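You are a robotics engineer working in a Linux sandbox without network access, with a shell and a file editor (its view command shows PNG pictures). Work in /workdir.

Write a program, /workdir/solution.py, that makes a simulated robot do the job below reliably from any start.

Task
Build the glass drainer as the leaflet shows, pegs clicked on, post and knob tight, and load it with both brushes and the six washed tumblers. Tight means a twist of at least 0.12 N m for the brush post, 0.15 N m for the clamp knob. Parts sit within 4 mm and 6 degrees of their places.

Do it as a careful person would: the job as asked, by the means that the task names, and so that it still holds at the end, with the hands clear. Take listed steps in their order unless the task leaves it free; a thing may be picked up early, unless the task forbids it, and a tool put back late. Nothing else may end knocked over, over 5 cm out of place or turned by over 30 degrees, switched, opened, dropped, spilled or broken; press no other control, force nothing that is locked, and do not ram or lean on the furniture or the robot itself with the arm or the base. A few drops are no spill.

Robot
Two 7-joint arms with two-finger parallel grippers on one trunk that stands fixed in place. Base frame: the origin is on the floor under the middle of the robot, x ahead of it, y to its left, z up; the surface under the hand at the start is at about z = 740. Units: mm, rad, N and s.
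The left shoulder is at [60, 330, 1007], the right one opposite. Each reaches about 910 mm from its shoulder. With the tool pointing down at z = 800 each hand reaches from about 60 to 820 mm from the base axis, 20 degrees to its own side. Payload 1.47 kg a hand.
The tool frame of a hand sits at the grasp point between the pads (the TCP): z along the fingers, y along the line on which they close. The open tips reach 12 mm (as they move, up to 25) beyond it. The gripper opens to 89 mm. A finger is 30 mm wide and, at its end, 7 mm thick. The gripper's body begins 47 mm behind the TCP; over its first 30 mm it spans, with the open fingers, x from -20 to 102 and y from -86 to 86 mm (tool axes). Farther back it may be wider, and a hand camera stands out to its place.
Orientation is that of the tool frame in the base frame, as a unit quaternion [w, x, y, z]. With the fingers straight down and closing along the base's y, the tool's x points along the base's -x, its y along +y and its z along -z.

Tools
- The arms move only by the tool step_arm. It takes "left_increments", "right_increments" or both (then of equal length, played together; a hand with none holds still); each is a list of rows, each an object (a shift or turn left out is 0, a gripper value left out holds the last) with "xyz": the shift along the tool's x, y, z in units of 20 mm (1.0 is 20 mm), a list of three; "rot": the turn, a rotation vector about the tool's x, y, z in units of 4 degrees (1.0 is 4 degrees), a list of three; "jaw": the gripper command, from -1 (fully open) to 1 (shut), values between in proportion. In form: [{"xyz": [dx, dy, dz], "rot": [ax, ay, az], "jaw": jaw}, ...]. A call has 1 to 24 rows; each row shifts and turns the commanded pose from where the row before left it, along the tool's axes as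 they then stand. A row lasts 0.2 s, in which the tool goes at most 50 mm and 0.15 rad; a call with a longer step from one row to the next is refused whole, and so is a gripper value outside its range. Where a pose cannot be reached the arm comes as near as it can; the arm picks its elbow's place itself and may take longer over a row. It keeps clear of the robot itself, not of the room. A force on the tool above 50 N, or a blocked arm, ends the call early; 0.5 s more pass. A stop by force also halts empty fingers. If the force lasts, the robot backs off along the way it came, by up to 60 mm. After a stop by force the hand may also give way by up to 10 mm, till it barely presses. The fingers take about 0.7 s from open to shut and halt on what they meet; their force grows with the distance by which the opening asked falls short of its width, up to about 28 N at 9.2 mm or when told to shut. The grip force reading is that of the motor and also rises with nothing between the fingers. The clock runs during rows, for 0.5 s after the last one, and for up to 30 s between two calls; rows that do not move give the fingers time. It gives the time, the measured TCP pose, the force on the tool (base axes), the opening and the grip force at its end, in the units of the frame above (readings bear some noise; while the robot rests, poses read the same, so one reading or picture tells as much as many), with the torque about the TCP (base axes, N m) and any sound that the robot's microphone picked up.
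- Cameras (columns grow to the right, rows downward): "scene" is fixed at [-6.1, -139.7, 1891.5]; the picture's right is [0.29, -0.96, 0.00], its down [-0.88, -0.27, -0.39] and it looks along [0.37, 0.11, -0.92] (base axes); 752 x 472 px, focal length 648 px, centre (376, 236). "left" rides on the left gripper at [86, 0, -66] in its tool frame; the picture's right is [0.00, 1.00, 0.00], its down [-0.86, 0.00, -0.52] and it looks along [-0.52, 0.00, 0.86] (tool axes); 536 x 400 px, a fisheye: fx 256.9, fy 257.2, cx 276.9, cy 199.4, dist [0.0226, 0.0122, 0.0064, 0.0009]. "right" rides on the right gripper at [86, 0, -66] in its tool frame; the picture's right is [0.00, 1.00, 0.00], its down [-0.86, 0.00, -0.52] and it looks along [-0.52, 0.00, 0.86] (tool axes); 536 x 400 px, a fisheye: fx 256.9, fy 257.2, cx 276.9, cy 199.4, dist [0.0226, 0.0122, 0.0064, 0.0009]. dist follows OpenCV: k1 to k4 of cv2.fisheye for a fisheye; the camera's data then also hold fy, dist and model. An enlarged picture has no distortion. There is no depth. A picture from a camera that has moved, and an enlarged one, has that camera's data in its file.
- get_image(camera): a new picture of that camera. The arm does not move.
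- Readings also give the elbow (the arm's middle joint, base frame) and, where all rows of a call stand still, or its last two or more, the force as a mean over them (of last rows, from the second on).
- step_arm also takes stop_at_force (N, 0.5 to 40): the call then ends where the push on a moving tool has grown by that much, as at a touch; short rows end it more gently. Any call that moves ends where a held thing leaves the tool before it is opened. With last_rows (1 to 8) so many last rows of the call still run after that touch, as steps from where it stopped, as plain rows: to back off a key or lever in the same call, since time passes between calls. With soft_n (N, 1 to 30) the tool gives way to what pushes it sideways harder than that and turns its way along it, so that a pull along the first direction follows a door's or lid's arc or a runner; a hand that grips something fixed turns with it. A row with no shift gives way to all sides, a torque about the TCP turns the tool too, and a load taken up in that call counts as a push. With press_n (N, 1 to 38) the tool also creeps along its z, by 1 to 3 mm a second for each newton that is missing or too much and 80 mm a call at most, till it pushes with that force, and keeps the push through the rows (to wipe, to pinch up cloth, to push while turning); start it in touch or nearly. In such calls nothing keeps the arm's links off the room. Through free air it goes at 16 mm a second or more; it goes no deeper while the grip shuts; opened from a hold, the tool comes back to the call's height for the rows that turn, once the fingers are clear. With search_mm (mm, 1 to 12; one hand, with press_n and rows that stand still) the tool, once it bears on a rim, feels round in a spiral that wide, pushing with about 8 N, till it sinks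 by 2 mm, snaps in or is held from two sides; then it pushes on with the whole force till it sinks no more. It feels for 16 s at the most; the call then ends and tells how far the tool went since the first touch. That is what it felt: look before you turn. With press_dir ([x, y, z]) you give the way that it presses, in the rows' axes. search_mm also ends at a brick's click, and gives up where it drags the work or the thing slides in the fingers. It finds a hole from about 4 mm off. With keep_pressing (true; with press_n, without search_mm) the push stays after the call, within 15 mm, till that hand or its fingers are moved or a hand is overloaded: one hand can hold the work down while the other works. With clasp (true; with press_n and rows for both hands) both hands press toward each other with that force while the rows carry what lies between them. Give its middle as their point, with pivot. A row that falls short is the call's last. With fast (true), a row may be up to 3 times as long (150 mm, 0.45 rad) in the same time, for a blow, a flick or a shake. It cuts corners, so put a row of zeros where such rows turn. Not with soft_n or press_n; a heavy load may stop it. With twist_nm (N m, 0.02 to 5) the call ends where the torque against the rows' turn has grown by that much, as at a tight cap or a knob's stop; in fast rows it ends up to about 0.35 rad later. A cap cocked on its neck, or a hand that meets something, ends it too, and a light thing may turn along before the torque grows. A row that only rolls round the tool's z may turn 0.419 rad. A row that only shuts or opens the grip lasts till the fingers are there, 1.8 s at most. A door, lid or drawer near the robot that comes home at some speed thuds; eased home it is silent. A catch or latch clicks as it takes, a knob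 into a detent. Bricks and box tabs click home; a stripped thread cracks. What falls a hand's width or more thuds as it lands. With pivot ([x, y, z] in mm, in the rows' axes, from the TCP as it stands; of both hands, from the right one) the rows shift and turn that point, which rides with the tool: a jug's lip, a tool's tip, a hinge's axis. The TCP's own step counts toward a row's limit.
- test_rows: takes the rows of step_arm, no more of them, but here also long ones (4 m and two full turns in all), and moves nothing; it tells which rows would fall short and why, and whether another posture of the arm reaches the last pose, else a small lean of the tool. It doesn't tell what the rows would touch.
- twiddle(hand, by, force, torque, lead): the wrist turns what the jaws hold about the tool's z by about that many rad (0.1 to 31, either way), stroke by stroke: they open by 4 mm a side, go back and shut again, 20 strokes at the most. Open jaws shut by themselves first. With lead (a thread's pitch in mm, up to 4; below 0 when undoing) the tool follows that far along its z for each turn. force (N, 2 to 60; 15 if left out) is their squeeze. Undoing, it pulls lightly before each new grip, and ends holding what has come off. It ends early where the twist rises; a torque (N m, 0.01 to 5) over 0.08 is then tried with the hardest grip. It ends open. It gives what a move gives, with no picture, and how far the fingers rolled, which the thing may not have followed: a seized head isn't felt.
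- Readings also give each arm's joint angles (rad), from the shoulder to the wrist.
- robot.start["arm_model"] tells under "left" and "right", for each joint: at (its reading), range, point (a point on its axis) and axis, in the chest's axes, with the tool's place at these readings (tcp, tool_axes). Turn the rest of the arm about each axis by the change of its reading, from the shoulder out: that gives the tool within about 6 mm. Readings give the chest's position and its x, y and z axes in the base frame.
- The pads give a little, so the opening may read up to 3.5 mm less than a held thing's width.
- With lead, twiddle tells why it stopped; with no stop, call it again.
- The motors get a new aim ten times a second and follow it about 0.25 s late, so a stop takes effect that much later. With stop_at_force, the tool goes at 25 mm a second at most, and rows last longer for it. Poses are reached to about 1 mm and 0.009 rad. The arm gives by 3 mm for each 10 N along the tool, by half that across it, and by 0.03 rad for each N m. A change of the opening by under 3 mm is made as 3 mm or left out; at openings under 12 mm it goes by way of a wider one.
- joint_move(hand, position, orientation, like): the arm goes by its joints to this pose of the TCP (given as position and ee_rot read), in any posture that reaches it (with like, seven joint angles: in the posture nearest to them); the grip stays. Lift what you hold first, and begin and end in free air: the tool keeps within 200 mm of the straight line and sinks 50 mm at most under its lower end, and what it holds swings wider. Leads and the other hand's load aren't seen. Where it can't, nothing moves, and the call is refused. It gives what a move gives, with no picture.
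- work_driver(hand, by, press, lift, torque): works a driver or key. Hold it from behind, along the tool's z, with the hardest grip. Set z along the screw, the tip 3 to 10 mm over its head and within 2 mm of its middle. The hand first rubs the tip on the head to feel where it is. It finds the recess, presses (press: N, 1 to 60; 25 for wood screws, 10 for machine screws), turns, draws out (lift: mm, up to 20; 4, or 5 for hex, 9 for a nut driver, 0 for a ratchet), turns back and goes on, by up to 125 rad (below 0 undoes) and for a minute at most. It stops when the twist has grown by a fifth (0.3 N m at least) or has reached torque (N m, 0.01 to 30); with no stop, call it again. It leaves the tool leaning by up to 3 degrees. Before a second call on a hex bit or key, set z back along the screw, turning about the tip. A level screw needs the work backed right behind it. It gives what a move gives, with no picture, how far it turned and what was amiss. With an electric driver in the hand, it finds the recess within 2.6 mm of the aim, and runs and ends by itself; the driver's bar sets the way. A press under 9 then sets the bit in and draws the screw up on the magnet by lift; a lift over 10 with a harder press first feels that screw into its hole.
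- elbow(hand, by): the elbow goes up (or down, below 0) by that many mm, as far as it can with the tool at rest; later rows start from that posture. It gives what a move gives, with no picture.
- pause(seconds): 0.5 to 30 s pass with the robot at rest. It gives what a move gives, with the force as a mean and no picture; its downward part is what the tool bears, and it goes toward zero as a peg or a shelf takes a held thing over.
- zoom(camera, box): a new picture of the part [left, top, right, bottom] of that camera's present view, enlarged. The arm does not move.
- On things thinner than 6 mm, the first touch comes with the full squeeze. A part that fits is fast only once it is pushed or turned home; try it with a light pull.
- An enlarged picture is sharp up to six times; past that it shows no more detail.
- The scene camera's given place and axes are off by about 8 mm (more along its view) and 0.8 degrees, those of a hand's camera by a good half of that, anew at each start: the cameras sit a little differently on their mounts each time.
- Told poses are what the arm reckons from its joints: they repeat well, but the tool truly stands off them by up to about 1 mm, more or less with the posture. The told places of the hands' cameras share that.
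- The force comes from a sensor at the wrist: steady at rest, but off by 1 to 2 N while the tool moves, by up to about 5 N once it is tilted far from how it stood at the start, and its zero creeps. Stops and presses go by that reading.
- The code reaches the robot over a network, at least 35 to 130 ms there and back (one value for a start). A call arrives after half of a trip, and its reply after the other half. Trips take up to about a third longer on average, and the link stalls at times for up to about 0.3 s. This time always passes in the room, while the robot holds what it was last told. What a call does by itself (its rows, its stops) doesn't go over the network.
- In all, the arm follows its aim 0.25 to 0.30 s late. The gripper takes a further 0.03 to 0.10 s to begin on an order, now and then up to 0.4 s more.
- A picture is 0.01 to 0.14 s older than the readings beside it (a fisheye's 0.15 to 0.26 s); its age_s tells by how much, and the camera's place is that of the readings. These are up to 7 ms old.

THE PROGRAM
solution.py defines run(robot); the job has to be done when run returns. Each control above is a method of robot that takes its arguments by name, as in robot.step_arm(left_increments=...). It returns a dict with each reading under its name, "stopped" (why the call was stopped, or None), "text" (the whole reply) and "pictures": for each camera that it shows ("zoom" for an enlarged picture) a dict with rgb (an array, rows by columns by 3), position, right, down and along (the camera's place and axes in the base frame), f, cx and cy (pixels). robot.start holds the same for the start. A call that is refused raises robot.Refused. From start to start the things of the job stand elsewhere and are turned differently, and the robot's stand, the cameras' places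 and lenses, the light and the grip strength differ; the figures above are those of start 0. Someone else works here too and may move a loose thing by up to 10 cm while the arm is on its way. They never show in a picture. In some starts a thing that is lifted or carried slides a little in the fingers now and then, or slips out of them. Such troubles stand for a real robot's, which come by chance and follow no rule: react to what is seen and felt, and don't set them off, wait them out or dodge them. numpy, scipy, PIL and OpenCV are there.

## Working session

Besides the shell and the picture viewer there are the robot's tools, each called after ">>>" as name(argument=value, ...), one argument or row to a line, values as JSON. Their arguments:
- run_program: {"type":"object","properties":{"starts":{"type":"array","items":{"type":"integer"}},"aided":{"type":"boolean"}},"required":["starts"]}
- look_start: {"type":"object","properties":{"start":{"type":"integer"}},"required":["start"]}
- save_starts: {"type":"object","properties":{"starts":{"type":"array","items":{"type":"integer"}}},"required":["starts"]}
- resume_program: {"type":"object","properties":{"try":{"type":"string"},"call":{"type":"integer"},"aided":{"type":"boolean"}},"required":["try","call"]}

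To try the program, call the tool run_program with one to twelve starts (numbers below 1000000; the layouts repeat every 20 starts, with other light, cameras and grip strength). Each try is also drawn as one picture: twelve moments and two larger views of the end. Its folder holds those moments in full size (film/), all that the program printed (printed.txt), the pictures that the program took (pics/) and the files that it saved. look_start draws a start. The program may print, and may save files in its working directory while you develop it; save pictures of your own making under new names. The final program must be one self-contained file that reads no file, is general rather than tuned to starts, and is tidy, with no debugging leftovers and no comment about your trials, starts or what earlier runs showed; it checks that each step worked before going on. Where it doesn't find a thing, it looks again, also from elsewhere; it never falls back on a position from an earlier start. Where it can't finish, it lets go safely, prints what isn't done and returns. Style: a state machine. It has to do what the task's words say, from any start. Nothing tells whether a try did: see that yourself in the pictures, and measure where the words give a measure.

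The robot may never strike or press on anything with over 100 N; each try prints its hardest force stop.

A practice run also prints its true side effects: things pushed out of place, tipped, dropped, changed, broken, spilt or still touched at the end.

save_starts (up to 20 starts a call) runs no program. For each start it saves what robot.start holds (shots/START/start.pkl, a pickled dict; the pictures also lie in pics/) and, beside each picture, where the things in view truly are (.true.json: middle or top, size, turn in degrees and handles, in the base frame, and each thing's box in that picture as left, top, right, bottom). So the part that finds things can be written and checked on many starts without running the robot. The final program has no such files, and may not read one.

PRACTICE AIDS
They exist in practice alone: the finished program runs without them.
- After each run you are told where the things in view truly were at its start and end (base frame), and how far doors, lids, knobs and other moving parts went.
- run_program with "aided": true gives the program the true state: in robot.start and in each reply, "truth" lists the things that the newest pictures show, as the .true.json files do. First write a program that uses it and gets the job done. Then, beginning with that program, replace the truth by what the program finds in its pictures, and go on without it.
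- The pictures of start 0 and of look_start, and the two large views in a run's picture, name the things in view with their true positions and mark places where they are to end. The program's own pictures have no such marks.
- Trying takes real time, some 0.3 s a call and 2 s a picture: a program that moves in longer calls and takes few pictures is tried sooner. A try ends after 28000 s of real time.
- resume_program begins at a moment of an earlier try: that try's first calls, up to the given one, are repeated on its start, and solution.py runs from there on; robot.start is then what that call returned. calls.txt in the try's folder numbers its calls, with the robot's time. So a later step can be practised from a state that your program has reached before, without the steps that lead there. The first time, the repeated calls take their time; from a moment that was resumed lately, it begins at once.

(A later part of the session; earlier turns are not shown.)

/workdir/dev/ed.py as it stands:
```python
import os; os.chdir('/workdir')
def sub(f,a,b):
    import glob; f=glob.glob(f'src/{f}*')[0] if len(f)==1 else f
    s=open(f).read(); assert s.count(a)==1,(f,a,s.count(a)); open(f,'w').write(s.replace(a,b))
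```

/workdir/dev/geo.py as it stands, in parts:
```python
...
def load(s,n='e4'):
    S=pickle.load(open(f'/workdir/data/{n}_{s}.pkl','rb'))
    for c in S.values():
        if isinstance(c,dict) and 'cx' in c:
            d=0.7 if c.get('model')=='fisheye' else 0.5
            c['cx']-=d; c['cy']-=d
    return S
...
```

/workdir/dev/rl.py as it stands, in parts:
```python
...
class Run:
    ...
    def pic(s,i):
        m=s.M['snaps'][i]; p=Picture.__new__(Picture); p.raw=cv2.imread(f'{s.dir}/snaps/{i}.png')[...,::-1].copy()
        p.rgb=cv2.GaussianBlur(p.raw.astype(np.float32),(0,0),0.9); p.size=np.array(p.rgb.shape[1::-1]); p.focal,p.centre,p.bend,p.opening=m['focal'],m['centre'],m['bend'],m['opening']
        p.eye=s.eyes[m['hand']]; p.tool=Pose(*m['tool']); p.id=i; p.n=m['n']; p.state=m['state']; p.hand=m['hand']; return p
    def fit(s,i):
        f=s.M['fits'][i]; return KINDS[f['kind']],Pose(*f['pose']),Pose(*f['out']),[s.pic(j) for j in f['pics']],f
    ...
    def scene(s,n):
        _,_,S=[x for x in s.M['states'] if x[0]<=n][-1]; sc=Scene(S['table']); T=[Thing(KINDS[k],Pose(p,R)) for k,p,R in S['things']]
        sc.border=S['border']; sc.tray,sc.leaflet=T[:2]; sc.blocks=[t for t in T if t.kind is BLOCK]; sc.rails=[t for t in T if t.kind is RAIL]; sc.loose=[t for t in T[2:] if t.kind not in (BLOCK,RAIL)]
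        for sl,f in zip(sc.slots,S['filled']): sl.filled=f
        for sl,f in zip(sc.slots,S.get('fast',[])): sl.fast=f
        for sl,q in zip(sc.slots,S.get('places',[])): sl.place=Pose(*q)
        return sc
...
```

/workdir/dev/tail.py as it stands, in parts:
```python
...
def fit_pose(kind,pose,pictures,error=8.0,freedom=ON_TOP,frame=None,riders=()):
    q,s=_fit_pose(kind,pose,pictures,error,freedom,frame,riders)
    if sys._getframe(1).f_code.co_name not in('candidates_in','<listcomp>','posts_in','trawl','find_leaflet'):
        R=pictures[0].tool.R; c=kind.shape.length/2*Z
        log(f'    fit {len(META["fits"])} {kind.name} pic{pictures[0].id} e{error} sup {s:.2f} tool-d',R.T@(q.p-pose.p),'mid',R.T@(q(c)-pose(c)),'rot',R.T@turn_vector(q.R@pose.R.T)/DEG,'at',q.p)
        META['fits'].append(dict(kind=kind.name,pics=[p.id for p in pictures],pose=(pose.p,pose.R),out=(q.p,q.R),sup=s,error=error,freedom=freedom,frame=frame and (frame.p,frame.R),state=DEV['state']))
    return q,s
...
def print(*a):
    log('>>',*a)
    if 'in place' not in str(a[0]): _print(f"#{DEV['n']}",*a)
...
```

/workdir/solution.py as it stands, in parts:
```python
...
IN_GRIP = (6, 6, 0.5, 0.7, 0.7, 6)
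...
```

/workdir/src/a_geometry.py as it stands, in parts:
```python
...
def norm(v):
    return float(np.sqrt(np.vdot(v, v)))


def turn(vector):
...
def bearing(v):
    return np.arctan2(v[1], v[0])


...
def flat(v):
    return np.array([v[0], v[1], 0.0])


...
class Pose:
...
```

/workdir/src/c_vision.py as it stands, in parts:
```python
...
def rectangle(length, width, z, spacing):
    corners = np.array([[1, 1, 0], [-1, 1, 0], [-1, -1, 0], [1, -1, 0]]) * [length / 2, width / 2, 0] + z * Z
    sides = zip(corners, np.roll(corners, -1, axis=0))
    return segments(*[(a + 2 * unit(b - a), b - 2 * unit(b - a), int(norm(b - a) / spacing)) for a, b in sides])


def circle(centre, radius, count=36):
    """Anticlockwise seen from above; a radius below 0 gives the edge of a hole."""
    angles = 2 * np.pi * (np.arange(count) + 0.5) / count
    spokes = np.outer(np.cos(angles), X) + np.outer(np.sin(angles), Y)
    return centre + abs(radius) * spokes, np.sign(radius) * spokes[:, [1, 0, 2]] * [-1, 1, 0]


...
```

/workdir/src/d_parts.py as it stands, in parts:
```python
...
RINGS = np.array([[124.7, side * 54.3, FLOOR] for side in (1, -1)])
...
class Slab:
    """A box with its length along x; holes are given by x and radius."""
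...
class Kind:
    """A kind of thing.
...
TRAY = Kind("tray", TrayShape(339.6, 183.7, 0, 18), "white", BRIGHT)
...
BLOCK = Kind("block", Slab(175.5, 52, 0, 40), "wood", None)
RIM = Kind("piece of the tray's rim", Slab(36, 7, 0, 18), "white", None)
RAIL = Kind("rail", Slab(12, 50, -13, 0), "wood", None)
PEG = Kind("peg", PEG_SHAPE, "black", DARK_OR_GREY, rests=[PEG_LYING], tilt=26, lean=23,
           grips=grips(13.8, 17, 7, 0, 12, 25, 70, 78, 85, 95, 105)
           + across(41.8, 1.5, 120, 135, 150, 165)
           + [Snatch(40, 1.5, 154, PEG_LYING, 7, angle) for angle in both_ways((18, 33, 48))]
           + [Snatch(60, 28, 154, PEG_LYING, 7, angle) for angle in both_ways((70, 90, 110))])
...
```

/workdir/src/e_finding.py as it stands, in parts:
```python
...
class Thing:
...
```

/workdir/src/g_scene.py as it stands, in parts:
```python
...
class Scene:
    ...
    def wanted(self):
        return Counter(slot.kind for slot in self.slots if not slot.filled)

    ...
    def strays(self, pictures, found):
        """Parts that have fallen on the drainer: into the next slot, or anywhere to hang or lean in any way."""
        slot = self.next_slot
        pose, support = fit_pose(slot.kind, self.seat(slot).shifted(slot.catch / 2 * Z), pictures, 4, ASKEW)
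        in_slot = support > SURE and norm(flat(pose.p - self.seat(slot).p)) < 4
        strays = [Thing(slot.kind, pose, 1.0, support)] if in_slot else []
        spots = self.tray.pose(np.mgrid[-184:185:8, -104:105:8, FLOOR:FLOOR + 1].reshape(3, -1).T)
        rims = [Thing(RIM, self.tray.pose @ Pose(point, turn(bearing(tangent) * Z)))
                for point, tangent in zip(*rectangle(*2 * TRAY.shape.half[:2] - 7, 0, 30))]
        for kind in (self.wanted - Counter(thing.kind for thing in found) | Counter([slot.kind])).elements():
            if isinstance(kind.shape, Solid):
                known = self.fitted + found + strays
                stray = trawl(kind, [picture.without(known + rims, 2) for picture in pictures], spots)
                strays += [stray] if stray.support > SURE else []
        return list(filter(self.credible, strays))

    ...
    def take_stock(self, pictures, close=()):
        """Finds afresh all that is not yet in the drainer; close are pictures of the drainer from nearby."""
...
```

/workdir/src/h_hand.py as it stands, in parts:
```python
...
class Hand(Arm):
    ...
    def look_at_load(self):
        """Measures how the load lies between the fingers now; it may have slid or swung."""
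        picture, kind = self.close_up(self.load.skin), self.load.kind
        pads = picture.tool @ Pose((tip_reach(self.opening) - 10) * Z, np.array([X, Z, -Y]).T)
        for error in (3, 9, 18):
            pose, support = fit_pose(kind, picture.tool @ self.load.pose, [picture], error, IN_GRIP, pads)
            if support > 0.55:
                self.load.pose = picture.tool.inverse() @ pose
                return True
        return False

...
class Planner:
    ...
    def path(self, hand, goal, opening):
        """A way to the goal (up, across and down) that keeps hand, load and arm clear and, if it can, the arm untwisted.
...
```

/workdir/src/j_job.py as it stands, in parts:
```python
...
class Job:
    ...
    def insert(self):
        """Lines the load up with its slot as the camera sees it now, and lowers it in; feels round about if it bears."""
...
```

View /workdir/runs/041_start49/film/04_280s.png

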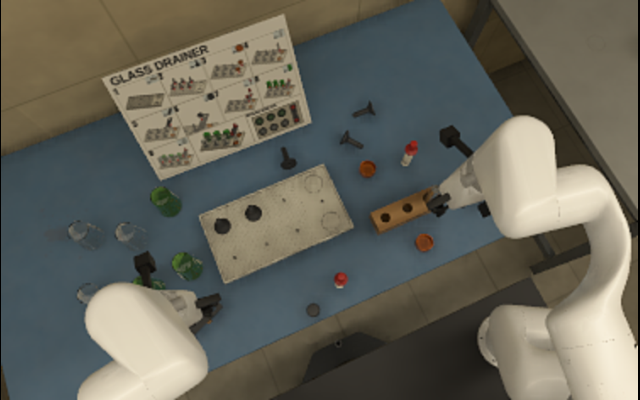

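```bash
cd /workdir/dev; rm -f ../tmp/*.png; python rl.py 041_start52 3 5; cat ../src/e_finding.py; grep -h "fit .* peg .* e3 " ../runs/041_*/log.txt ../runs/039_*/log.txt | awk '{print $7}' | sort | uniq -c | awk '$2>0.6' | paste -sd' '
```

```text
# --------------------------------------------------------------------------- finding things

class Thing:
    def __init__(self, kind, pose, score=0.0, support=0.0):
        self.kind, self.pose, self.score, self.support = kind, pose, score, support

    @property
    def middle(self):
        return self.pose(self.kind.shape.length / 2 * Z)

    @property
    def upright(self):
        return self.pose.axis[2] > 0.9

    @property
    def skin(self):
        return self.pose(self.kind.shape.skin)

    @property
    def bounds(self):
        return self.skin.min(0) - 2, self.skin.max(0) + 6

    def distance(self, points):
        return self.kind.shape.distance((points - self.pose.p) @ self.pose.R)


ON_TOP, ASKEW = (20, 20, 0.01, 0.01, 0.01, 15), (20, 20, 3, 5, 5, 15)


def fit_pose(kind, pose, pictures, error=8.0, freedom=ON_TOP, frame=None, riders=()):
    """Lays the outline on the pictures' edges, from a pose that is off by up to error (mm); gives pose and support.

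    The thing is shifted along the frame's first two axes and turned about the third. The freedom tells how far it may
    go along and about each of the three (mm, degrees). Riders are parts that are fixed to it: kind, place and picture.
    """
    frame = frame or Pose(pose(kind.shape.length / 2 * Z))
    local = frame.inverse() @ pose

    def nudged(x):
        return frame @ Pose(x[:3], turn(x[3:] * DEG)) @ local

    sights, scales = [], []
    for part, place, picture in [(kind, Pose(), picture) for picture in pictures] + list(riders):
        points, tangents = part.shape.outline((pose @ place).inverse()(picture.camera.p))
        sight = Sight(picture, lambda x, camera=picture.camera.inverse(): camera @ nudged(x),
                      lambda eye, outline=(place(points), tangents @ place.R.T): outline, part.tint, picture.hidden)
        points = sight.trace(np.zeros(6), 4)[0]
        if len(points) > 10:
            sights.append(sight)
            scales.append(picture.focal[0] / np.linalg.norm(pose(points) - picture.camera.p, axis=1).min())
    if not sights:
        return pose, 0.0
    span = np.linspace(-error, error, 2 * min(12, int(error * max(scales) / 1.3) + 1) + 1)
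    shifts = np.stack(np.meshgrid(span, span, [0]), -1).reshape(-1, 3)
    lever = np.hypot(*local(kind.shape.skin).T[:2]).max()
    symmetric = isinstance(kind.shape, Solid) and abs(local.axis[2]) > 0.99
    angles = np.zeros(1) if symmetric else np.linspace(-error, error, len(span) // 2 | 1) / lever / DEG
    contrast = np.array([sum(scale ** 2 * sight.contrast(np.r_[np.zeros(5), angle], shifts @ frame.R.T @ sight.picture.camera.R)
                             for sight, scale in zip(sights, scales)) for angle in angles])
    contrast *= 1 - 0.05 * ((shifts ** 2).sum(1) + (angles[:, None] * DEG * lever) ** 2) / error ** 2
    angle, shift = np.unravel_index(contrast.argmax(), contrast.shape)
    x = fit(np.r_[shifts[shift], 0, 0, angles[angle]], sights, np.geomspace(max(3.0, 3 * max(scales)), 2.0, 4),
            freedom, np.zeros(6))
    supports = [sight.support(x, max(1.2, 0.8 * scale)) for sight, scale in zip(sights, scales)]
    return nudged(x), float(np.average(supports, weights=np.square(scales)))


def trawl(kind, pictures, spots):
    """Tries the outline of a round part in every attitude over the spots, follows up the best leads and gives the best fit."""
    shape, chance = kind.shape, np.random.default_rng(0)

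    def evidence(middles, axes, slack):
        return sum(picture.edge_evidence(*shape.sketch(picture.camera.inverse()(middles), axes @ picture.camera.R), slack)
                   for picture in pictures)

    def follow(middle, axis):
        for slack in (5, 4, 3, 3, 2, 2, 1):
            middles = middle + slack * chance.normal(size=(1500, 3)) * [0.8, 0.8, 0.5]
            axes = unit(axis + 1.6 * slack / max(shape.length, 50) * chance.normal(size=(1500, 3)))
            best = np.argsort(-evidence(middles, axes, slack))[:12]
            middle, axis = middles[best].mean(0), unit(axes[best].mean(0))
        return middle, axis

    def fitted(middle, axis, error):
        pose = Pose(middle - axis * shape.length / 2, turn(bearing(axis) * Z) @ turn(np.arccos(axis[2]) * Y))
        return fit_pose(kind, pose, pictures, error, ASKEW)

    axes = np.array([np.sqrt(1 - z * z) * heading(2.4 * i) + z * Z for i, z in enumerate(np.linspace(1, -1, 120))])
    middles = (spots[:, None] + np.outer(shape.depth(axes) + 3, Z)).reshape(-1, 3)
    axes = np.tile(axes, (len(spots), 1))
    scores = np.concatenate([evidence(middles[part], axes[part], 5) for part in np.array_split(np.arange(len(axes)), 6)])
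    leads = []
    for _ in range(10):
        best = scores.argmax()
        leads += [fitted(middles[best], axes[best], 9), fitted(*follow(middles[best], axes[best]), 3)]
        scores[np.linalg.norm(middles - middles[best], axis=1) + 40 * np.linalg.norm(axes - axes[best], axis=1) < 30] = -np.inf
    pose, support = fit_pose(kind, max(leads, key=lambda lead: lead[1])[0], pictures, 3, ASKEW)
    return Thing(kind, pose, 1.0, support)


def correlate(layers, stencils, yaws):
    """For each yaw: the sum over the layers of their correlation with the turned stencils."""
    (rows, columns), size = layers[0].shape, len(stencils[0])
    shape, middle = [fft.next_fast_len(n + size, True) for n in (rows, columns)], size // 2
    spectra = fft.rfft2(np.float32(layers), shape)
    for yaw in yaws:
        turning = cv2.getRotationMatrix2D((middle, middle), yaw / DEG + 180, 1)
        turned = np.float32([cv2.warpAffine(stencil, turning, (size, size)) for stencil in stencils])
        yield fft.irfft2((spectra * fft.rfft2(turned, shape)).sum(0), shape)[middle:middle + rows, middle:middle + columns]


class Chart:
    """A grid over the table on which the pictures vote for colours, level by level."""

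    LEVELS = 0, 5, 10, 15, 20, 30, 40, 50, 60, 75, 85, 100, 115

    def __init__(self, pictures, table, low, high, step):
        self.pictures, self.step, self.allowed = pictures, step, True
        self.cells = np.stack(np.meshgrid(np.arange(low[0], high[0], step), np.arange(low[1], high[1], step), [table],
                                          indexing="ij"), -1)[:, :, 0]
        self.views, self.tallies = {}, {}

    def view(self, height):
        if height not in self.views:
            self.views[height] = []
            for picture in self.pictures:
                rays = self.cells + height * Z - picture.camera.p
                pixels = picture.project(rays @ picture.camera.R).astype(np.float32)
                nearness = 400 * rays[..., 2] / (rays ** 2).sum(-1)
                weight = picture.inside(pixels) * (1 - sample(picture.hidden, pixels)) * nearness ** 2
                self.views[height].append((picture, pixels, weight.astype(np.float32)))
        return self.views[height]

    def votes(self, colour, height):
        if (colour, height) not in self.tallies:
            view = self.view(height)
            total = sum(weight * sample(picture.colours[colour], pixels) for picture, pixels, weight in view)
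            self.tallies[colour, height] = total / (sum(weight for _, _, weight in view) + 0.01)
        return self.tallies[colour, height] * self.allowed

    def stencils(self, kind, rest, skin):
        """For some levels: weights that count the colour inside the thing, and against it in a band around it."""
        low, high = skin[:, 2].min(), skin[:, 2].max()
        shares = (0.12, 0.37, 0.63, 0.88) if isinstance(kind.shape, Solid) else (0.3, 0.9)
        heights = sorted({min(self.LEVELS, key=lambda z: abs(low + share * (high - low) - z)) for share in shares})
        count = int((np.hypot(*skin.T[:2]).max() + 14) / self.step)
        span = self.step * np.arange(-count, count + 1)
        points = np.stack(np.meshgrid(span, span, heights, indexing="ij"), -1)
        distance = kind.painted.distance((points - rest.p) @ rest.R)
        inside, band = ramp(distance, 1, -2), ramp(distance, 2, 5) * ramp(distance, 13, 9)
        return dict(zip(heights, np.moveaxis(inside / inside.sum() - 0.7 * band / band.sum(), -1, 0)))

    def candidates(self, kind, rest, count):
        """The best places for a thing that rests in this way."""
        skin = rest(kind.painted.skin)
        stencils = self.stencils(kind, rest, skin)
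        whole = np.pi if isinstance(kind.painted, Slab) else 2 * np.pi * (abs(rest.axis[2]) < 0.99)
        yaws = np.linspace(0, whole, 1 + int(whole * np.hypot(*skin.T[:2]).max() / 12), endpoint=False)
        layers = [self.votes(kind.colour, height) for height in stencils]
        scores = np.array(list(correlate(layers, list(stencils.values()), yaws)))
        best = scores.max(0)
        peaks = np.argwhere((best == ndimage.maximum_filter(best, int(28 / self.step) | 1)) & (best > 0.15))
        return [Thing(kind, Pose(self.cells[i, j], turn(yaws[scores[:, i, j].argmax()] * Z)) @ rest, best[i, j])
                for i, j in sorted(peaks, key=lambda cell: -best[tuple(cell)])[:count]]

    def table_border(self):
        """The corners of the table's outline, anticlockwise."""
        labels, _ = ndimage.label(ndimage.binary_opening(self.votes("table", 0) > 0.6, iterations=2))
        cells = np.argwhere((labels > 0) & (np.bincount(labels.ravel())[labels] > (80 / self.step) ** 2))
        return self.cells[tuple(cv2.convexHull(cells)[:, 0].T)]
      1 0.61       2 0.69       1 0.81       1 0.86       1 0.93       2 0.94       1 0.95       6 0.97     117 1.00
```

View /workdir/tmp/a.png

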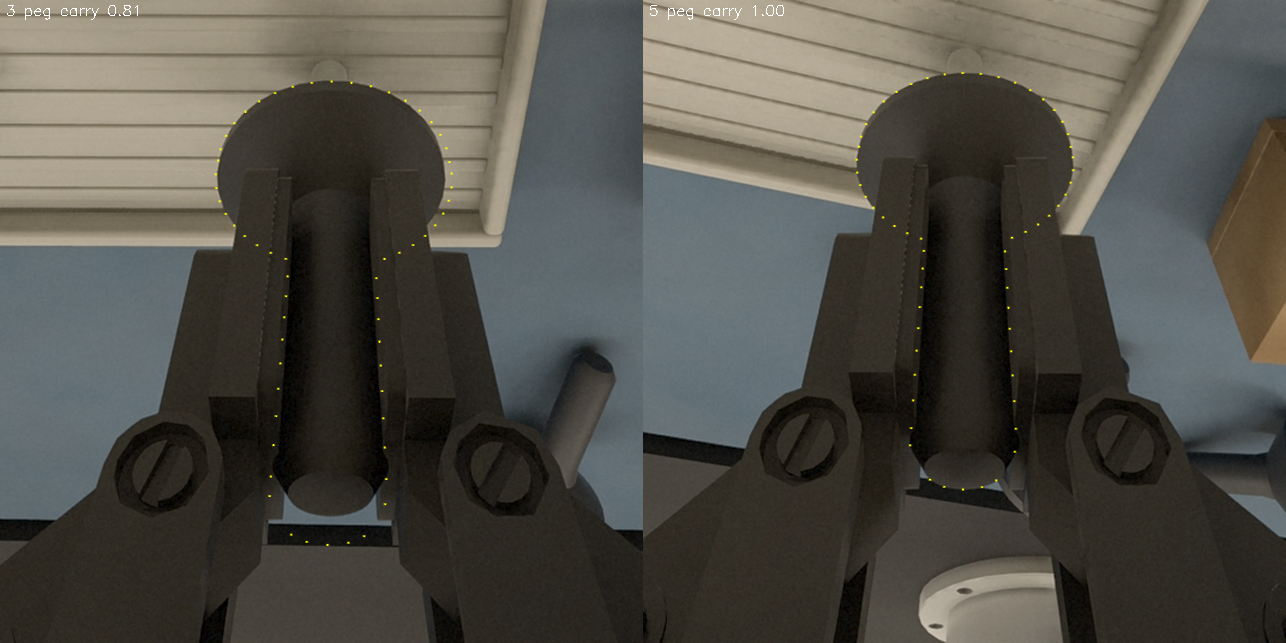

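```bash
cd /workdir/dev; cat > /tmp/a.py <<'E'
import sys; sys.path.insert(0,'/workdir/dev')
from rl import *
n=0
for run in sys.argv[1:]:
    R=Run(run)
    for i,f in enumerate(R.M['fits']):
        if f['state']=='carry' and f['error']==3:
            kind,a,b,P,_=R.fit(i); n+=1
            q,s=fit_pose(kind,a,P,0.8,IN_GRIP,Pose(*f['frame']))
            d=max(norm(q.p-b.p),norm(q(kind.shape.length*Z)-b(kind.shape.length*Z)))
            if d>0.7: print(run,i,kind.name,f"wide {f['sup']:.2f} moved {norm(b.p-a.p):.1f} | narrow {s:.2f} moved {norm(q.p-a.p):.1f} | diff {d:.1f}",flush=True)
print(n)
E
(python /tmp/a.py 041_start48 041_start49 041_start50 039_start44 039_start45 > /tmp/o1 &  python /tmp/a.py 041_start51 041_start52 041_start53 039_start47 039_start60 > /tmp/o2; wait); cat /tmp/o1 /tmp/o2
```

```text
041_start49 207 green tumbler wide 0.95 moved 4.5 | narrow 0.78 moved 1.8 | diff 3.8
039_start45 93 clear tumbler wide 0.97 moved 4.8 | narrow 0.72 moved 2.7 | diff 3.3
140
041_start51 98 clear tumbler wide 0.92 moved 3.9 | narrow 0.90 moved 1.2 | diff 3.0
041_start52 3 peg wide 0.81 moved 3.9 | narrow 1.00 moved 1.3 | diff 4.4
041_start52 5 peg wide 1.00 moved 3.9 | narrow 0.91 moved 2.3 | diff 1.7
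041_start52 103 clear tumbler wide 0.89 moved 0.7 | narrow 0.94 moved 1.8 | diff 3.4
041_start53 91 clear tumbler wide 0.85 moved 3.9 | narrow 0.95 moved 0.8 | diff 3.6
140
```

```bash
cd /workdir/dev; cat > /tmp/e.py <<'E'
import sys; sys.path.insert(0,'/workdir/dev')
from ed import *
sub('h','''        for error in (3, 9, 18):
            pose, support = fit_pose(kind, picture.tool @ self.load.pose, [picture], error, IN_GRIP, pads)
''','''        for errors in ((0.8, 3), (9,), (18,)):
            fits = [fit_pose(kind, picture.tool @ self.load.pose, [picture], error, IN_GRIP, pads) for error in errors]
            pose, support = max(fits, key=lambda found: found[1])
''')
sub('e','    return Thing(kind, pose, 1.0, support)\n','    return Thing(kind, pose, 0.6, support)\n')
sub('d','''RIM = Kind("piece of the tray's rim", Slab(36, 7, 0, 18), "white", None)''','''RIM = Kind("piece of the tray's rim", Slab(36, 7, 0, 18), "white", None)
RING = Kind("piece of a ring on the tray", Slab(14, 3, 10, 14), "white", None)''')
sub('g','''        rims = [Thing(RIM, self.tray.pose @ Pose(point, turn(bearing(tangent) * Z)))
                for point, tangent in zip(*rectangle(*2 * TRAY.shape.half[:2] - 7, 0, 30))]
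''','''        walls = [(RIM, rectangle(*2 * TRAY.shape.half[:2] - 7, 0, 30))] + [(RING, circle(flat(ring), 24.2, 12)) for ring in RINGS]
        rims = [Thing(piece, self.tray.pose @ Pose(point, turn(bearing(tangent) * Z)))
                for piece, wall in walls for point, tangent in zip(*wall)]
''')
E
python /tmp/e.py; cat s8.py; grep -n "def without" -A22 ../src/c_vision.py
```

```text
from s6 import *
if sys.argv[1]=='a':
    for r,sc,P,C in sets():
        t0=time.time(); sc.take_stock(P,C); print(r,[(sc.tray.pose.inverse()(t.pose.p).round(),round(t.pose.axis[2],2),round(t.support,2)) for t in sc.loose if t.kind is POST],len(sc.loose),sc.wanted.total(),f'{time.time()-t0:.0f}s',flush=True)
for r in sys.argv[2:]:
    R=Run(r)
    if r=='030': sc=R.scene(709); P=[R.pic(i) for i in range(42,50)]; C=[R.pic(i) for i in (50,51)]
    else: sc=R.scene(9999); P=[R.pic(i) for i in R.M['data']]; P,C=P[:8],P[8:]
    t0=time.time(); sc.take_stock(P,C); print(r,len(sc.loose),sc.wanted.total(),f'{time.time()-t0:.0f}s')
    for t in sc.loose:
        if sc.by_tray(t) or not t.upright: print('   ',t.kind.name,sc.tray.pose.inverse()(t.middle).round(),'tilt',round(np.arccos(t.pose.axis[2])/DEG),f'{t.score:.2f} {t.support:.2f}',flush=True)
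130:    def without(self, things, border=0):
131-        """The same picture with these things, and so many pixels round them, left out."""
132-        twin, mask = copy.copy(self), np.zeros_like(self.hidden)
133-        for thing in things:
134-            points = self.camera.inverse()(thing.skin)
135-            if np.any(points[:, 2] > 0):
136-                cover(mask, self.project(points[points[:, 2] > 0]))
137-        twin.hidden = np.maximum(self.hidden, cv2.dilate(mask, np.ones((2 * border + 1,) * 2)))
138-        return twin
139-
140-    @cached_property
141-    def colours(self):
142-        """For each kind of surface, how much each pixel looks like it."""
143-        warm, green, light = shades(self.rgb)
144-        warm, green = warm - self.eye.table[0], green - self.eye.table[1]
145-        table = ramp(warm, 0.1, 0.05) * (1 - self.hidden)
146-        usual = (table * light).sum() / table.sum() if table.sum() > 500 else np.log(85.0)
147-        nearby = [cv2.blur(image, (91, 91)) for image in (table * (light - usual), table)]
148-        light = light - usual - nearby[0] / (nearby[1] + 0.02)
149-        thing, grey = ramp(warm, 0.06, 0.16), ramp(warm, 0.8, 0.6) * ramp(green, 0.2, 0.1)
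150-        return {"table": table,
151-                "any": thing,
152-                "black": thing * grey * ramp(light, -0.1, -0.3),
```

```bash
cd /workdir/dev; cat > /tmp/a.py <<'E'
import sys; sys.path.insert(0,'/workdir/dev')
from rl import *
import time
R=Run('041_start49')
for n in (137,188,332):
    sc=R.scene(n); ids=[i for i,m in enumerate(R.M['snaps']) if m['state']=='scour' and n<m['n']<n+30]; P=[R.pic(i) for i in ids]
    t0=time.time(); sc.take_stock(P[:8],P[8:]); print(n,len(P),len(sc.loose),sc.wanted.total(),f'{time.time()-t0:.0f}s',[(t.pose.p.round(),round(t.score*t.support,2)) for t in sc.loose if t.kind is PEG])
    print('  strays',[(t.pose.p.round(),round(t.support,2)) for t in sc.strays([*P[8:],*P[2:4]],sc.loose)],flush=True)
E
python /tmp/a.py > /tmp/o1 & timeout 550 python s8.py a 030 2>&1 | tail -12; wait; cat /tmp/o1
```

```text
037 [(array([125.,   0.,  17.]), np.float64(1.0), 0.73)] 11 11 29s
038 [(array([142.,  -5.,  12.]), np.float64(1.0), 0.74)] 11 11 26s
038 [(array([310., -63.,   6.]), np.float64(1.0), 0.44)] 11 11 26s
030 3 3 21s
    clear tumbler [-147.  -48.   65.] tilt 41 0.60 0.84
137 11 17 17 31s [(array([660., -42., 761.]), np.float32(0.65)), (array([ 396., -446.,  761.]), np.float32(0.65)), (array([ 719., -308.,  761.]), np.float32(0.59)), (array([ 672., -201.,  761.]), np.float32(0.59))]
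  strays []
188 11 17 17 28s [(array([660., -42., 761.]), np.float32(0.68)), (array([ 397., -446.,  761.]), np.float32(0.62)), (array([ 672., -201.,  761.]), np.float32(0.57)), (array([ 719., -308.,  761.]), np.float32(0.57))]
  strays []
332 11 16 16 30s [(array([660., -42., 761.]), np.float32(0.67)), (array([ 351., -442.,  761.]), np.float32(0.61)), (array([ 672., -201.,  761.]), np.float32(0.56))]
  strays []
```

```bash
cd /workdir; cat src/c_vision.py src/f_calibration.py; cat src/*.py > /tmp/all.py; python -m pyflakes /tmp/all.py 2>&1 | head; awk 'length>120' /tmp/all.py | wc -l;  awk 'length>130' /tmp/all.py | wc -l
```

```text
# --------------------------------------------------------------------------- pictures and outline fitting

BRIGHT = np.ones((1, 3)) / 3
DARK = -BRIGHT
DARK_OR_GREY = np.vstack([DARK, [1, 0, -0.72]])
WARM = np.array([[0.5, 0, -0.6]])
EDGE_DIRECTIONS = 8


def tip_reach(opening):
    """How far the finger tips stand beyond the TCP; they move on links of 55 mm."""
    return np.sqrt(55.0 ** 2 - (opening / 2 - 9) ** 2) - 29.9


def hand_boxes(opening):
    """The hand as boxes in the tool frame: ranges of x, y and z."""
    half, tip = opening / 2, tip_reach(opening)
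    knuckle = 52 + 0.78 * half
    finger = [((-16, 16), (half, half + 7), (tip - 40, tip)),
              ((-8, 8), (half, half + 14), (tip - 40, tip - 9)),
              ((-15, 15), (half + 1, half + 20), (tip - 50, tip - 35)),
              ((-10, 10), (half + 8, knuckle), (tip - 72, tip - 47)),
              ((-10, 10), (40, knuckle), (-88, tip - 62))]
    body = [((-24, 24), (-50, 50), (-75, -46)), ((-36, 36), (-50, 50), (-150, -75)), ((-46, 46), (-46, 46), (-200, -150)),
            ((-58, -30), (-22, 22), (-114, -76)), ((30, 80), (-6, 6), (-126, -80)), ((70, 108), (-13, 13), (-98, -60))]
    return np.array(finger + [(x, (-y[1], -y[0]), z) for x, y, z in finger] + body, float)


def box_points(box, spacing):
    """Points over the faces of a box."""
    steps = [np.linspace(low, high, 2 + int((high - low) / spacing)) for low, high in box]
    points = np.stack(np.meshgrid(*steps), -1).reshape(-1, 3)
    return points[np.any((points == box[:, 0]) | (points == box[:, 1]), axis=1)]


def ramp(values, start, end):
    return np.clip((values - start) / (end - start), 0, 1).astype(np.float32)


def shades(rgb):
    """Warmth, greenness and lightness, all as logarithms so that the exposure drops out."""
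    red, green, blue = np.moveaxis(np.log(rgb + 6), -1, 0)
    return red - blue, green - (red + blue) / 2, (red + green + blue) / 3


def cover(mask, pixels):
    cv2.fillConvexPoly(mask, cv2.convexHull(np.clip(pixels, -3000, 3000).astype(np.int32)), 1)


def camera_pose(data):
    u, _, v = np.linalg.svd(np.array([data["right"], data["down"], data["along"]], float).T)
    return Pose(data["position"], u @ v)


class Eye:
    """A hand camera: where it is told to sit on the hand, and where it has been found to sit."""

    def __init__(self, data, tool):
        self.told = self.mount = tool.inverse() @ camera_pose(data)
        self.table = None

    def learn_table(self, picture):
        """The table is the bluest large area; its colour gives this camera's cast."""
        warm, green, _ = shades(picture.rgb[picture.rgb.mean(2) > 45])
        middle = np.percentile(warm, 10)
        for _ in range(3):
            near = np.abs(warm - middle) < 0.08
            middle = np.median(warm[near])
        self.table = middle, np.median(green[near])

    def corrected(self, x):
        return Pose(self.told.p + x[:3], self.told.R @ turn(x[3:6] * DEG))


class Picture:
    def __init__(self, data, eye, position, opening):
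        self.rgb = cv2.GaussianBlur(np.asarray(data["rgb"], np.float32), (0, 0), 0.9)
        self.size = np.array(self.rgb.shape[1::-1])
        self.focal = np.array([data["f"], data.get("fy", data["f"])])
        self.centre = np.array([data["cx"], data["cy"]]) - 0.5
        self.bend = np.r_[1, data["dist"]][::-1] if data.get("model") == "fisheye" else None
        self.eye, self.opening = eye, opening
        self.tool = Pose(position, camera_pose(data).R @ eye.told.R.T)

    @property
    def camera(self):
        return self.tool @ self.eye.mount

    def project(self, q):
        """Pixels of points in the camera's frame."""
        if self.bend is None:
            return self.centre + self.focal * q[..., :2] / np.maximum(q[..., 2:], 1e-3)
        aside = np.hypot(q[..., :1], q[..., 1:2]) + 1e-9
        angle = np.arctan2(aside, q[..., 2:])
        return self.centre + self.focal * q[..., :2] * (angle / aside * np.polyval(self.bend, angle ** 2))

    def pixels(self, points):
        return self.project(self.camera.inverse()(points))

    def rays(self, pixels):
        q = (np.asarray(pixels, float) - self.centre) / self.focal
        if self.bend is not None:
            angle = bent = np.linalg.norm(q, axis=-1, keepdims=True)
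            for _ in range(6):
                angle = bent / np.polyval(self.bend, angle ** 2)
            q = unit(q) * np.tan(np.minimum(angle, 1.55))
        return unit(np.concatenate([q, np.ones_like(q[..., :1])], -1)) @ self.camera.R.T

    def ground(self, pixels, z):
        """Where the pixels' rays meet the level z."""
        rays, eye = self.rays(pixels), self.camera.p
        return eye + rays * (z - eye[2]) / np.minimum(rays[..., 2:], -1e-3)

    def inside(self, pixels, border=0.0):
        return np.all((pixels >= border) & (pixels <= self.size - 1 - border), axis=-1)

    @cached_property
    def hidden(self):
        """Where the own hand or the lens's border hides the scene."""
        mask = np.zeros(self.rgb.shape[:2], np.uint8)
        for box in hand_boxes(self.opening)[:11]:
            cover(mask, self.project(self.eye.mount.inverse()(box_points(box, 12))))
        if self.bend is not None:
            rows, columns = np.indices(mask.shape)
            mask |= np.hypot(columns - self.centre[0], rows - self.centre[1]) > 268
        return cv2.dilate(mask, np.ones((7, 7), np.uint8)).astype(np.float32)

    def without(self, things, border=0):
        """The same picture with these things, and so many pixels round them, left out."""
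        twin, mask = copy.copy(self), np.zeros_like(self.hidden)
        for thing in things:
            points = self.camera.inverse()(thing.skin)
            if np.any(points[:, 2] > 0):
                cover(mask, self.project(points[points[:, 2] > 0]))
        twin.hidden = np.maximum(self.hidden, cv2.dilate(mask, np.ones((2 * border + 1,) * 2)))
        return twin

    @cached_property
    def colours(self):
        """For each kind of surface, how much each pixel looks like it."""
        warm, green, light = shades(self.rgb)
        warm, green = warm - self.eye.table[0], green - self.eye.table[1]
        table = ramp(warm, 0.1, 0.05) * (1 - self.hidden)
        usual = (table * light).sum() / table.sum() if table.sum() > 500 else np.log(85.0)
        nearby = [cv2.blur(image, (91, 91)) for image in (table * (light - usual), table)]
        light = light - usual - nearby[0] / (nearby[1] + 0.02)
        thing, grey = ramp(warm, 0.06, 0.16), ramp(warm, 0.8, 0.6) * ramp(green, 0.2, 0.1)
        return {"table": table,
                "any": thing,
                "black": thing * grey * ramp(light, -0.1, -0.3),
                "dull": thing * grey * ramp(light, 0.3, 0.15),
                "white": ramp(warm, 0.2, 0.3) * grey * ramp(light, 0.2, 0.35),
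                "orange": ramp(warm, 0.8, 1.1) * ramp(green, -0.35, -0.22),
                "wood": ramp(warm, 0.6, 0.8) * ramp(green, -0.35, -0.22),
                "red": ramp(warm, 0.6, 0.9) * ramp(green, -0.22, -0.35),
                "green": thing * ramp(green, 0.1, 0.25),
                "clear": ramp(warm, 0.04, 0.1) * grey * ramp(light, -0.35, -0.2) * ramp(light, 0.55, 0.4)}

    @cached_property
    def edge_maps(self):
        """For each of some directions, how clearly an edge runs that way through each pixel."""
        down, right = np.gradient(np.log(self.rgb + 20), axis=(0, 1))
        return [ramp((np.abs(c * down - s * right) - np.abs(c * right + s * down)).max(-1), 0.012, 0.035) * (1 - self.hidden)
                for c, s, _ in map(heading, np.arange(EDGE_DIRECTIONS) * np.pi / EDGE_DIRECTIONS)]

    def edge_evidence(self, points, tangents, slack):
        """For many outlines in the camera's frame: how much more than elsewhere edges run along them, within slack (mm)."""
        width = 2 * round(slack * self.focal[0] / norm(points[:, 0].mean(0))) + 1
        maps = [cv2.dilate(edges, np.ones((width, width))) for edges in self.edge_maps]
        maps = np.array([edges - 0.7 * cv2.blur(edges, (31, 31)) for edges in maps]) * (1 - self.hidden)
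        pixels = self.project(points)
        right, down = np.moveaxis(self.project(points + tangents) - pixels, -1, 0)
        direction = np.round(np.arctan2(down, right) * EDGE_DIRECTIONS / np.pi).astype(int) % EDGE_DIRECTIONS
        columns, rows = np.moveaxis(np.clip(pixels + 0.5, 0, self.size - 1).astype(int), -1, 0)
        return (maps[direction, rows, columns] * self.inside(pixels)).mean(1)

    def edges(self, pixels, normals, reach, tint):
        """Along each normal: offset and strength of the best step from a tinted inside to the outside."""
        steps = np.arange(-reach - 1, reach + 1.01, 0.5)
        colours = sample(self.rgb, pixels[:, None] + normals[:, None] * steps[:, None])
        change, steps = colours[:, :-2] - colours[:, 2:], steps[1:-1]
        strength = edge_strength(change, tint)
        peak = np.zeros_like(strength, bool)
        peak[:, 1:-1] = (strength[:, 1:-1] >= strength[:, :-2]) & (strength[:, 1:-1] > strength[:, 2:])
        best = np.argmax((peak * strength * np.exp(-0.5 * (steps / reach) ** 2))[:, 1:-1], axis=1) + 1
        rows = np.arange(len(best))
        before, at, after = (strength[rows, best + i] for i in (-1, 0, 1))
        offsets = steps[best] + 0.25 * np.clip((before - after) / np.minimum(before - 2 * at + after, -1e-6), -1, 1)
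        return offsets, at * peak[rows, best]


def edge_strength(change, tint):
    return np.linalg.norm(change, axis=-1) / 2 if tint is None else (change @ tint.T).max(-1, initial=0)


def sample(image, pixels):
    if not pixels.size:
        return np.zeros(pixels.shape[:-1] + image.shape[2:])
    grid = np.clip(pixels, -5, 5000).astype(np.float32).reshape(len(pixels), -1, 2)
    values = cv2.remap(image, grid, None, cv2.INTER_LINEAR, borderMode=cv2.BORDER_REPLICATE)
    return values.reshape(pixels.shape[:-1] + image.shape[2:])


def segments(*parts):
    """Points and tangents on straight edges, each given as start, end and number of points."""
    points = [np.add(a, np.outer((np.arange(n) + 0.5) / n, np.subtract(b, a))) for a, b, n in parts]
    tangents = [np.tile(unit(np.subtract(b, a)), (n, 1)) for a, b, n in parts]
    return np.vstack(points), np.vstack(tangents)


def rectangle(length, width, z, spacing):
    corners = np.array([[1, 1, 0], [-1, 1, 0], [-1, -1, 0], [1, -1, 0]]) * [length / 2, width / 2, 0] + z * Z
    sides = zip(corners, np.roll(corners, -1, axis=0))
    return segments(*[(a + 2 * unit(b - a), b - 2 * unit(b - a), int(norm(b - a) / spacing)) for a, b in sides])


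def circle(centre, radius, count=36):
    """Anticlockwise seen from above; a radius below 0 gives the edge of a hole."""
    angles = 2 * np.pi * (np.arange(count) + 0.5) / count
    spokes = np.outer(np.cos(angles), X) + np.outer(np.sin(angles), Y)
    return centre + abs(radius) * spokes, np.sign(radius) * spokes[:, [1, 0, 2]] * [-1, 1, 0]


def joined(*outlines):
    return tuple(np.concatenate(part) for part in zip(*outlines))


def finger_outline(opening):
    points, tangents = segments(((7.4, 13.9, -25), (7.4, 13.9, -11), 5), ((15.6, 6.9, -10), (15.6, 6.9, -4), 4),
                                ((13.6, 6.2, 0), (13.6, 2.8, 0), 5), ((10, 0, -1), (-10, 0, -1), 8),
                                ((-15, 0, -6), (-15, 0, -32), 10))
    points = points + [0, opening / 2, tip_reach(opening)]
    return joined((points, tangents), (points * [1, -1, 1], tangents * [-1, 1, -1]))


class Sight:
    """One thing in one picture.

    place(x) gives the thing's pose in the camera's frame for the unknowns x; outline(eye) gives the points and
    tangents of its edges as seen from eye, in its own frame, with the thing on the left of each tangent.
    """

    def __init__(self, picture, place, outline, tint, hidden=None):
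        self.picture, self.place, self.outline, self.tint, self.hidden = picture, place, outline, tint, hidden

    def trace(self, x, border):
        """The outline's points that are in view, with their pixels and outward normals."""
        pose = self.place(x)
        points, tangents = self.outline(pose.inverse().p)
        pixels = self.picture.project(pose(points))
        along = unit(self.picture.project(pose(points + 0.01 * tangents)) - pixels)
        seen = self.picture.inside(pixels, border) & (pose(points)[:, 2] > 10)
        if self.hidden is not None:
            seen &= sample(self.hidden, pixels) < 0.01
        return points[seen], pixels[seen], np.c_[-along[:, 1], along[:, 0]][seen]

    def contrast(self, x, shifts):
        """How much edge lies under the outline when the thing is shifted (camera's axes)."""
        points, _, normals = self.trace(x, 4)
        pixels = self.picture.project(self.place(x)(points) + shifts[:, None])
        change = sample(self.picture.rgb, pixels - normals) - sample(self.picture.rgb, pixels + normals)
        return np.minimum(edge_strength(change, self.tint), 10).sum(1)

    def match(self, x, reach):
        """Looks for the edges near x; returns their weights and a function for the misses (px) at any x."""
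        points, pixels, normals = self.trace(x, reach + 2)
        if not len(points):
            return np.zeros(0), lambda x: np.zeros(0)
        offsets, strength = self.picture.edges(pixels, normals, reach, self.tint)
        found = (pixels * normals).sum(1) + offsets
        weights = np.clip((strength - 1) / 3, 0, 1)
        return weights, lambda x: (self.picture.project(self.place(x)(points)) * normals).sum(1) - found

    def support(self, x, within=1.2):
        """The share of the outline that lies on an edge."""
        weights, misses = self.match(x, 2 * within)
        return float(np.mean((weights > 0.25) & (np.abs(misses(x)) < within))) if len(weights) > 5 else 0.0


def fit(x, sights, reaches, spread, expected=None):
    """Moves the unknowns x until the outlines lie on edges; spread tells how far each may be from expected."""
    x = np.array(x, float)
    expected = x.copy() if expected is None else np.asarray(expected, float)
    stiffness = (1.5 / np.asarray(spread, float)) ** 2 * np.ones(len(x))
    for reach in reaches:
        weights, functions = zip(*[sight.match(x, reach) for sight in sights])
        weights = np.concatenate(weights)
        misses = [np.concatenate([function(x + step) for function in functions])
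                  for step in np.vstack([np.zeros(len(x)), 1e-3 * np.eye(len(x))])]
        J, step = (np.array(misses[1:]) - misses[0]).T / 1e-3, np.zeros(len(x))
        for scale in np.geomspace(reach, max(0.5, reach / 6), 8):
            weighted = J.T * weights / (1 + ((misses[0] + J @ step) / scale) ** 2)
            step = -np.linalg.solve(weighted @ J + np.diag(stiffness), weighted @ misses[0] + stiffness * (x - expected))
        x += step
    return x


# --------------------------------------------------------------------------- calibration

def finger_sight(picture, mount):
    outline = finger_outline(picture.opening)
    return Sight(picture, lambda x: mount(x).inverse(), lambda eye: outline, DARK)


def rough_mount(pictures):
    """The camera's shift on the hand that puts the fingers' outline on the most edges."""
    span = np.arange(-16, 16.1, 1.0)
    shifts = np.stack(np.meshgrid(span, span, 1.25 * span[::2], indexing="ij"), -1).reshape(-1, 3)
    score = np.zeros(len(shifts))
    for picture in pictures:
        told = picture.eye.told
        points, _, normals = finger_sight(picture, lambda x: told).trace(None, 0)
        pixels = picture.project(told.inverse()(points) - shifts[:, None])
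        shade = np.log(picture.rgb.mean(2) + 5)
        contrast = sample(shade, pixels + 3 * normals) - sample(shade, pixels - 3 * normals)
        score += np.clip(contrast, -0.6, 0.6).sum(1)
    return told.R @ shifts[np.argmax(score)]


def calibrate(pictures, tray):
    """Finds how one camera sits from its pictures of the fingers and the tray; returns the tray's pose and the fit."""
    eye = pictures[0].eye

    def tray_at(x):
        return Pose(tray.p + x[6:9], turn(x[9] * DEG * Z) @ tray.R)

    fingers = [finger_sight(picture, eye.corrected) for picture in pictures]
    rims = [Sight(picture, lambda x, tool=picture.tool: (tool @ eye.corrected(x)).inverse() @ tray_at(x),
                  TRAY.shape.outline, BRIGHT) for picture in pictures]
    spread = [8, 8, 8, 0.7, 0.7, 0.7, 30, 30, 30, 10]
    x = fit(np.r_[rough_mount(pictures), np.zeros(7)], fingers, (5, 3), [8, 8, 8] + [0.02] * 7)
    x = fit(x, rims, (24, 16, 10), [0.01] * 3 + [0.3] * 3 + spread[6:])
    x = fit(x, fingers + rims, (8, 5, 3, 2.5), spread, np.zeros(10))
    eye.mount = eye.corrected(x)
    return tray_at(x), min(np.mean([sight.support(x) for sight in sights]) for sights in (fingers, rims))
python3.13: No module named pyflakes
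37
1
```

```bash
cd /workdir; cat > dev/unused.py <<'E'
import ast,glob,re,collections
s=''.join(open(f).read() for f in sorted(glob.glob('/workdir/src/*.py'))); t=ast.parse(s)
loads=collections.Counter([n.id for n in ast.walk(t) if isinstance(n,ast.Name) and isinstance(n.ctx,ast.Load)]+[n.attr for n in ast.walk(t) if isinstance(n,ast.Attribute) and isinstance(n.ctx,ast.Load)])
defs=set()
for n in ast.walk(t):
    if isinstance(n,(ast.FunctionDef,ast.ClassDef)): defs.add(n.name)
    if isinstance(n,ast.Name) and isinstance(n.ctx,ast.Store): defs.add(n.id)
    if isinstance(n,ast.Attribute) and isinstance(n.ctx,ast.Store): defs.add(n.attr)
    if isinstance(n,(ast.Import,ast.ImportFrom)): defs|={a.asname or a.name for a in n.names}
print('unused',[d for d in defs if not loads[d] and not d.startswith('__')])
for f in ast.walk(t):
    if isinstance(f,ast.FunctionDef):
        L={n.id for n in ast.walk(f) if isinstance(n,ast.Name) and isinstance(n.ctx,ast.Load)}
        S={n.id for n in ast.walk(f) if isinstance(n,ast.Name) and isinstance(n.ctx,ast.Store)}|{a.arg for a in f.args.args}
        if S-L-{'_','self'}: print(f.name,S-L-{'_','self'})
E
python dev/unused.py; grep -n "\.pixels(\|\.rays(\|picture.ground(" src/*.py; grep -n '.\{121,\}' src/*.py | cut -d: -f1,2,3- | sed 's/src\///'
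```

```text
unused ['_']
outline {'eye'}
src/c_vision.py:113:        rays, eye = self.rays(pixels), self.camera.p
b_motion.py:32:        return Pose(t[6], R[6]) @ self.tool, np.einsum("nij,nj->ni", R, self.points) + t, np.einsum("nij,nj->ni", R, self.axes)
c_vision.py:26:    body = [((-24, 24), (-50, 50), (-75, -46)), ((-36, 36), (-50, 50), (-150, -75)), ((-46, 46), (-46, 46), (-200, -150)),
c_vision.py:165:        return [ramp((np.abs(c * down - s * right) - np.abs(c * right + s * down)).max(-1), 0.012, 0.035) * (1 - self.hidden)
c_vision.py:169:        """For many outlines in the camera's frame: how much more than elsewhere edges run along them, within slack (mm)."""
c_vision.py:295:            step = -np.linalg.solve(weighted @ J + np.diag(stiffness), weighted @ misses[0] + stiffness * (x - expected))
e_finding.py:60:    contrast = np.array([sum(scale ** 2 * sight.contrast(np.r_[np.zeros(5), angle], shifts @ frame.R.T @ sight.picture.camera.R)
e_finding.py:71:    """Tries the outline of a round part in every attitude over the spots, follows up the best leads and gives the best fit."""
e_finding.py:75:        return sum(picture.edge_evidence(*shape.sketch(picture.camera.inverse()(middles), axes @ picture.camera.R), slack)
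e_finding.py:93:    scores = np.concatenate([evidence(middles[part], axes[part], 5) for part in np.array_split(np.arange(len(axes)), 6)])
e_finding.py:98:        scores[np.linalg.norm(middles - middles[best], axis=1) + 40 * np.linalg.norm(axes - axes[best], axis=1) < 30] = -np.inf
e_finding.py:111:        yield fft.irfft2((spectra * fft.rfft2(turned, shape)).sum(0), shape)[middle:middle + rows, middle:middle + columns]
g_scene.py:56:        thing.pose, thing.support = fit_pose(thing.kind, thing.pose, chart.pictures, 12 if thing.kind is PLATE else 8, freedom)
g_scene.py:110:        return [thing for thing in (self.tray, self.leaflet) if thing] + self.blocks + self.rails + self.loose + self.fitted
g_scene.py:128:        return Thing(kind, Pose(level(pose.p, self.table), turn(side * Z)) @ kind.rests[0 if pose.axis[2] > 0.8 else -1])
g_scene.py:165:        chart.allowed = (self.inset(chart.cells) > 0) & (self.tray.distance(chart.cells) > 10) & (chart.votes("table", 0) < 0.1)
g_scene.py:187:            candidates = [thing for thing in candidates_in(chart, missing, ASKEW if rise else ON_TOP) if self.credible(thing)]
g_scene.py:209:        walls = [(RIM, rectangle(*2 * TRAY.shape.half[:2] - 7, 0, 30))] + [(RING, circle(flat(ring), 24.2, 12)) for ring in RINGS]
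g_scene.py:237:            seated = [thing for thing in self.loose if thing.kind is slot.kind and norm(thing.pose.p - self.seat(slot).p) < 4]
h_hand.py:79:        """Grips and turns on in small steps till the part is hard home; returns a twist that was read twice at least."""
h_hand.py:107:    """How far (mm) the points lie outside the ring round the shoulder in which the arm works freely, or across the body."""
h_hand.py:198:        gaps = np.min([gaps, self.arm_gaps(hand, joints), self.gaps(hand, pose(points) + rise / 2 * Z, margins)], axis=0)
h_hand.py:204:                + 4 * abs(joints[4]) + 60 * max(0.3 - joints[5], 0) + 0.4 * lean_of(pose) / DEG + 0.1 * awkwardness(hand, pose.p) + 60 * spoilt)
h_hand.py:250:        free = np.min([other.distance(cells + z * Z) for other in self.things if other is not thing for z in (10, 30)], axis=0)
h_hand.py:270:            poses = [Pose(spot + turn(side * Z) @ offset, downward(side, pitch - tip)) for side in np.arange(0, 360, 20) * DEG]
h_hand.py:284:        """The cheapest take that leads straight into the slot; pitched grips are tried as far as they may be cheaper."""
h_hand.py:326:        """What may be done next for the slot, the most pressing first: clear the tray, fetch a part, make room round one."""
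h_hand.py:338:        pairs = [(part.distance(other.skin).min(), part, other) for part in parts for other in loose if other not in parts]
h_hand.py:383:        """A way to the goal (up, across and down) that keeps hand, load and arm clear and, if it can, the arm untwisted.
h_hand.py:392:        detours = [[Pose(level(hand.shoulder + radius * unit(flat(beacon - hand.shoulder)), min(hand.aim.p[2], goal.p[2])),
h_hand.py:393:                         downward(bearing(like.R[:, 1]) + np.pi / 2))] for beacon, like in beacons for radius in (560, 430)]
j_job.py:34:                state = None if state == self.finish else self.recover if self.setbacks < 2 * MOST_SETBACKS else self.finish
j_job.py:76:            paths = {hand: line(hand.aim, Pose([x, hand.side * (y + aside), z], downward(hand.side * side * DEG, pitch * DEG)))
j_job.py:91:                self.travel(hand, self.planner.viewpoint(hand, rough.p, 400, hand.side * side * DEG, pitch * DEG) or hand.aim)
j_job.py:209:        """Looks for a part that is not where it was; in its neighbourhood first, if one picture is enough to tell it."""
j_job.py:249:        """Lines the load up with its slot as the camera sees it now, and lowers it in; feels round about if it bears."""
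j_job.py:286:        if norm(flat(upright.p - hand.aim.p)) > 1.2 or upright.p[2] > hand.aim.p[2] + 2 or lean_of(hand.aim) > 1.5 * DEG:
j_job.py:346:        """Measures where the plate's holes are; if it is askew, the post has turned back and is driven home by the knob."""
```

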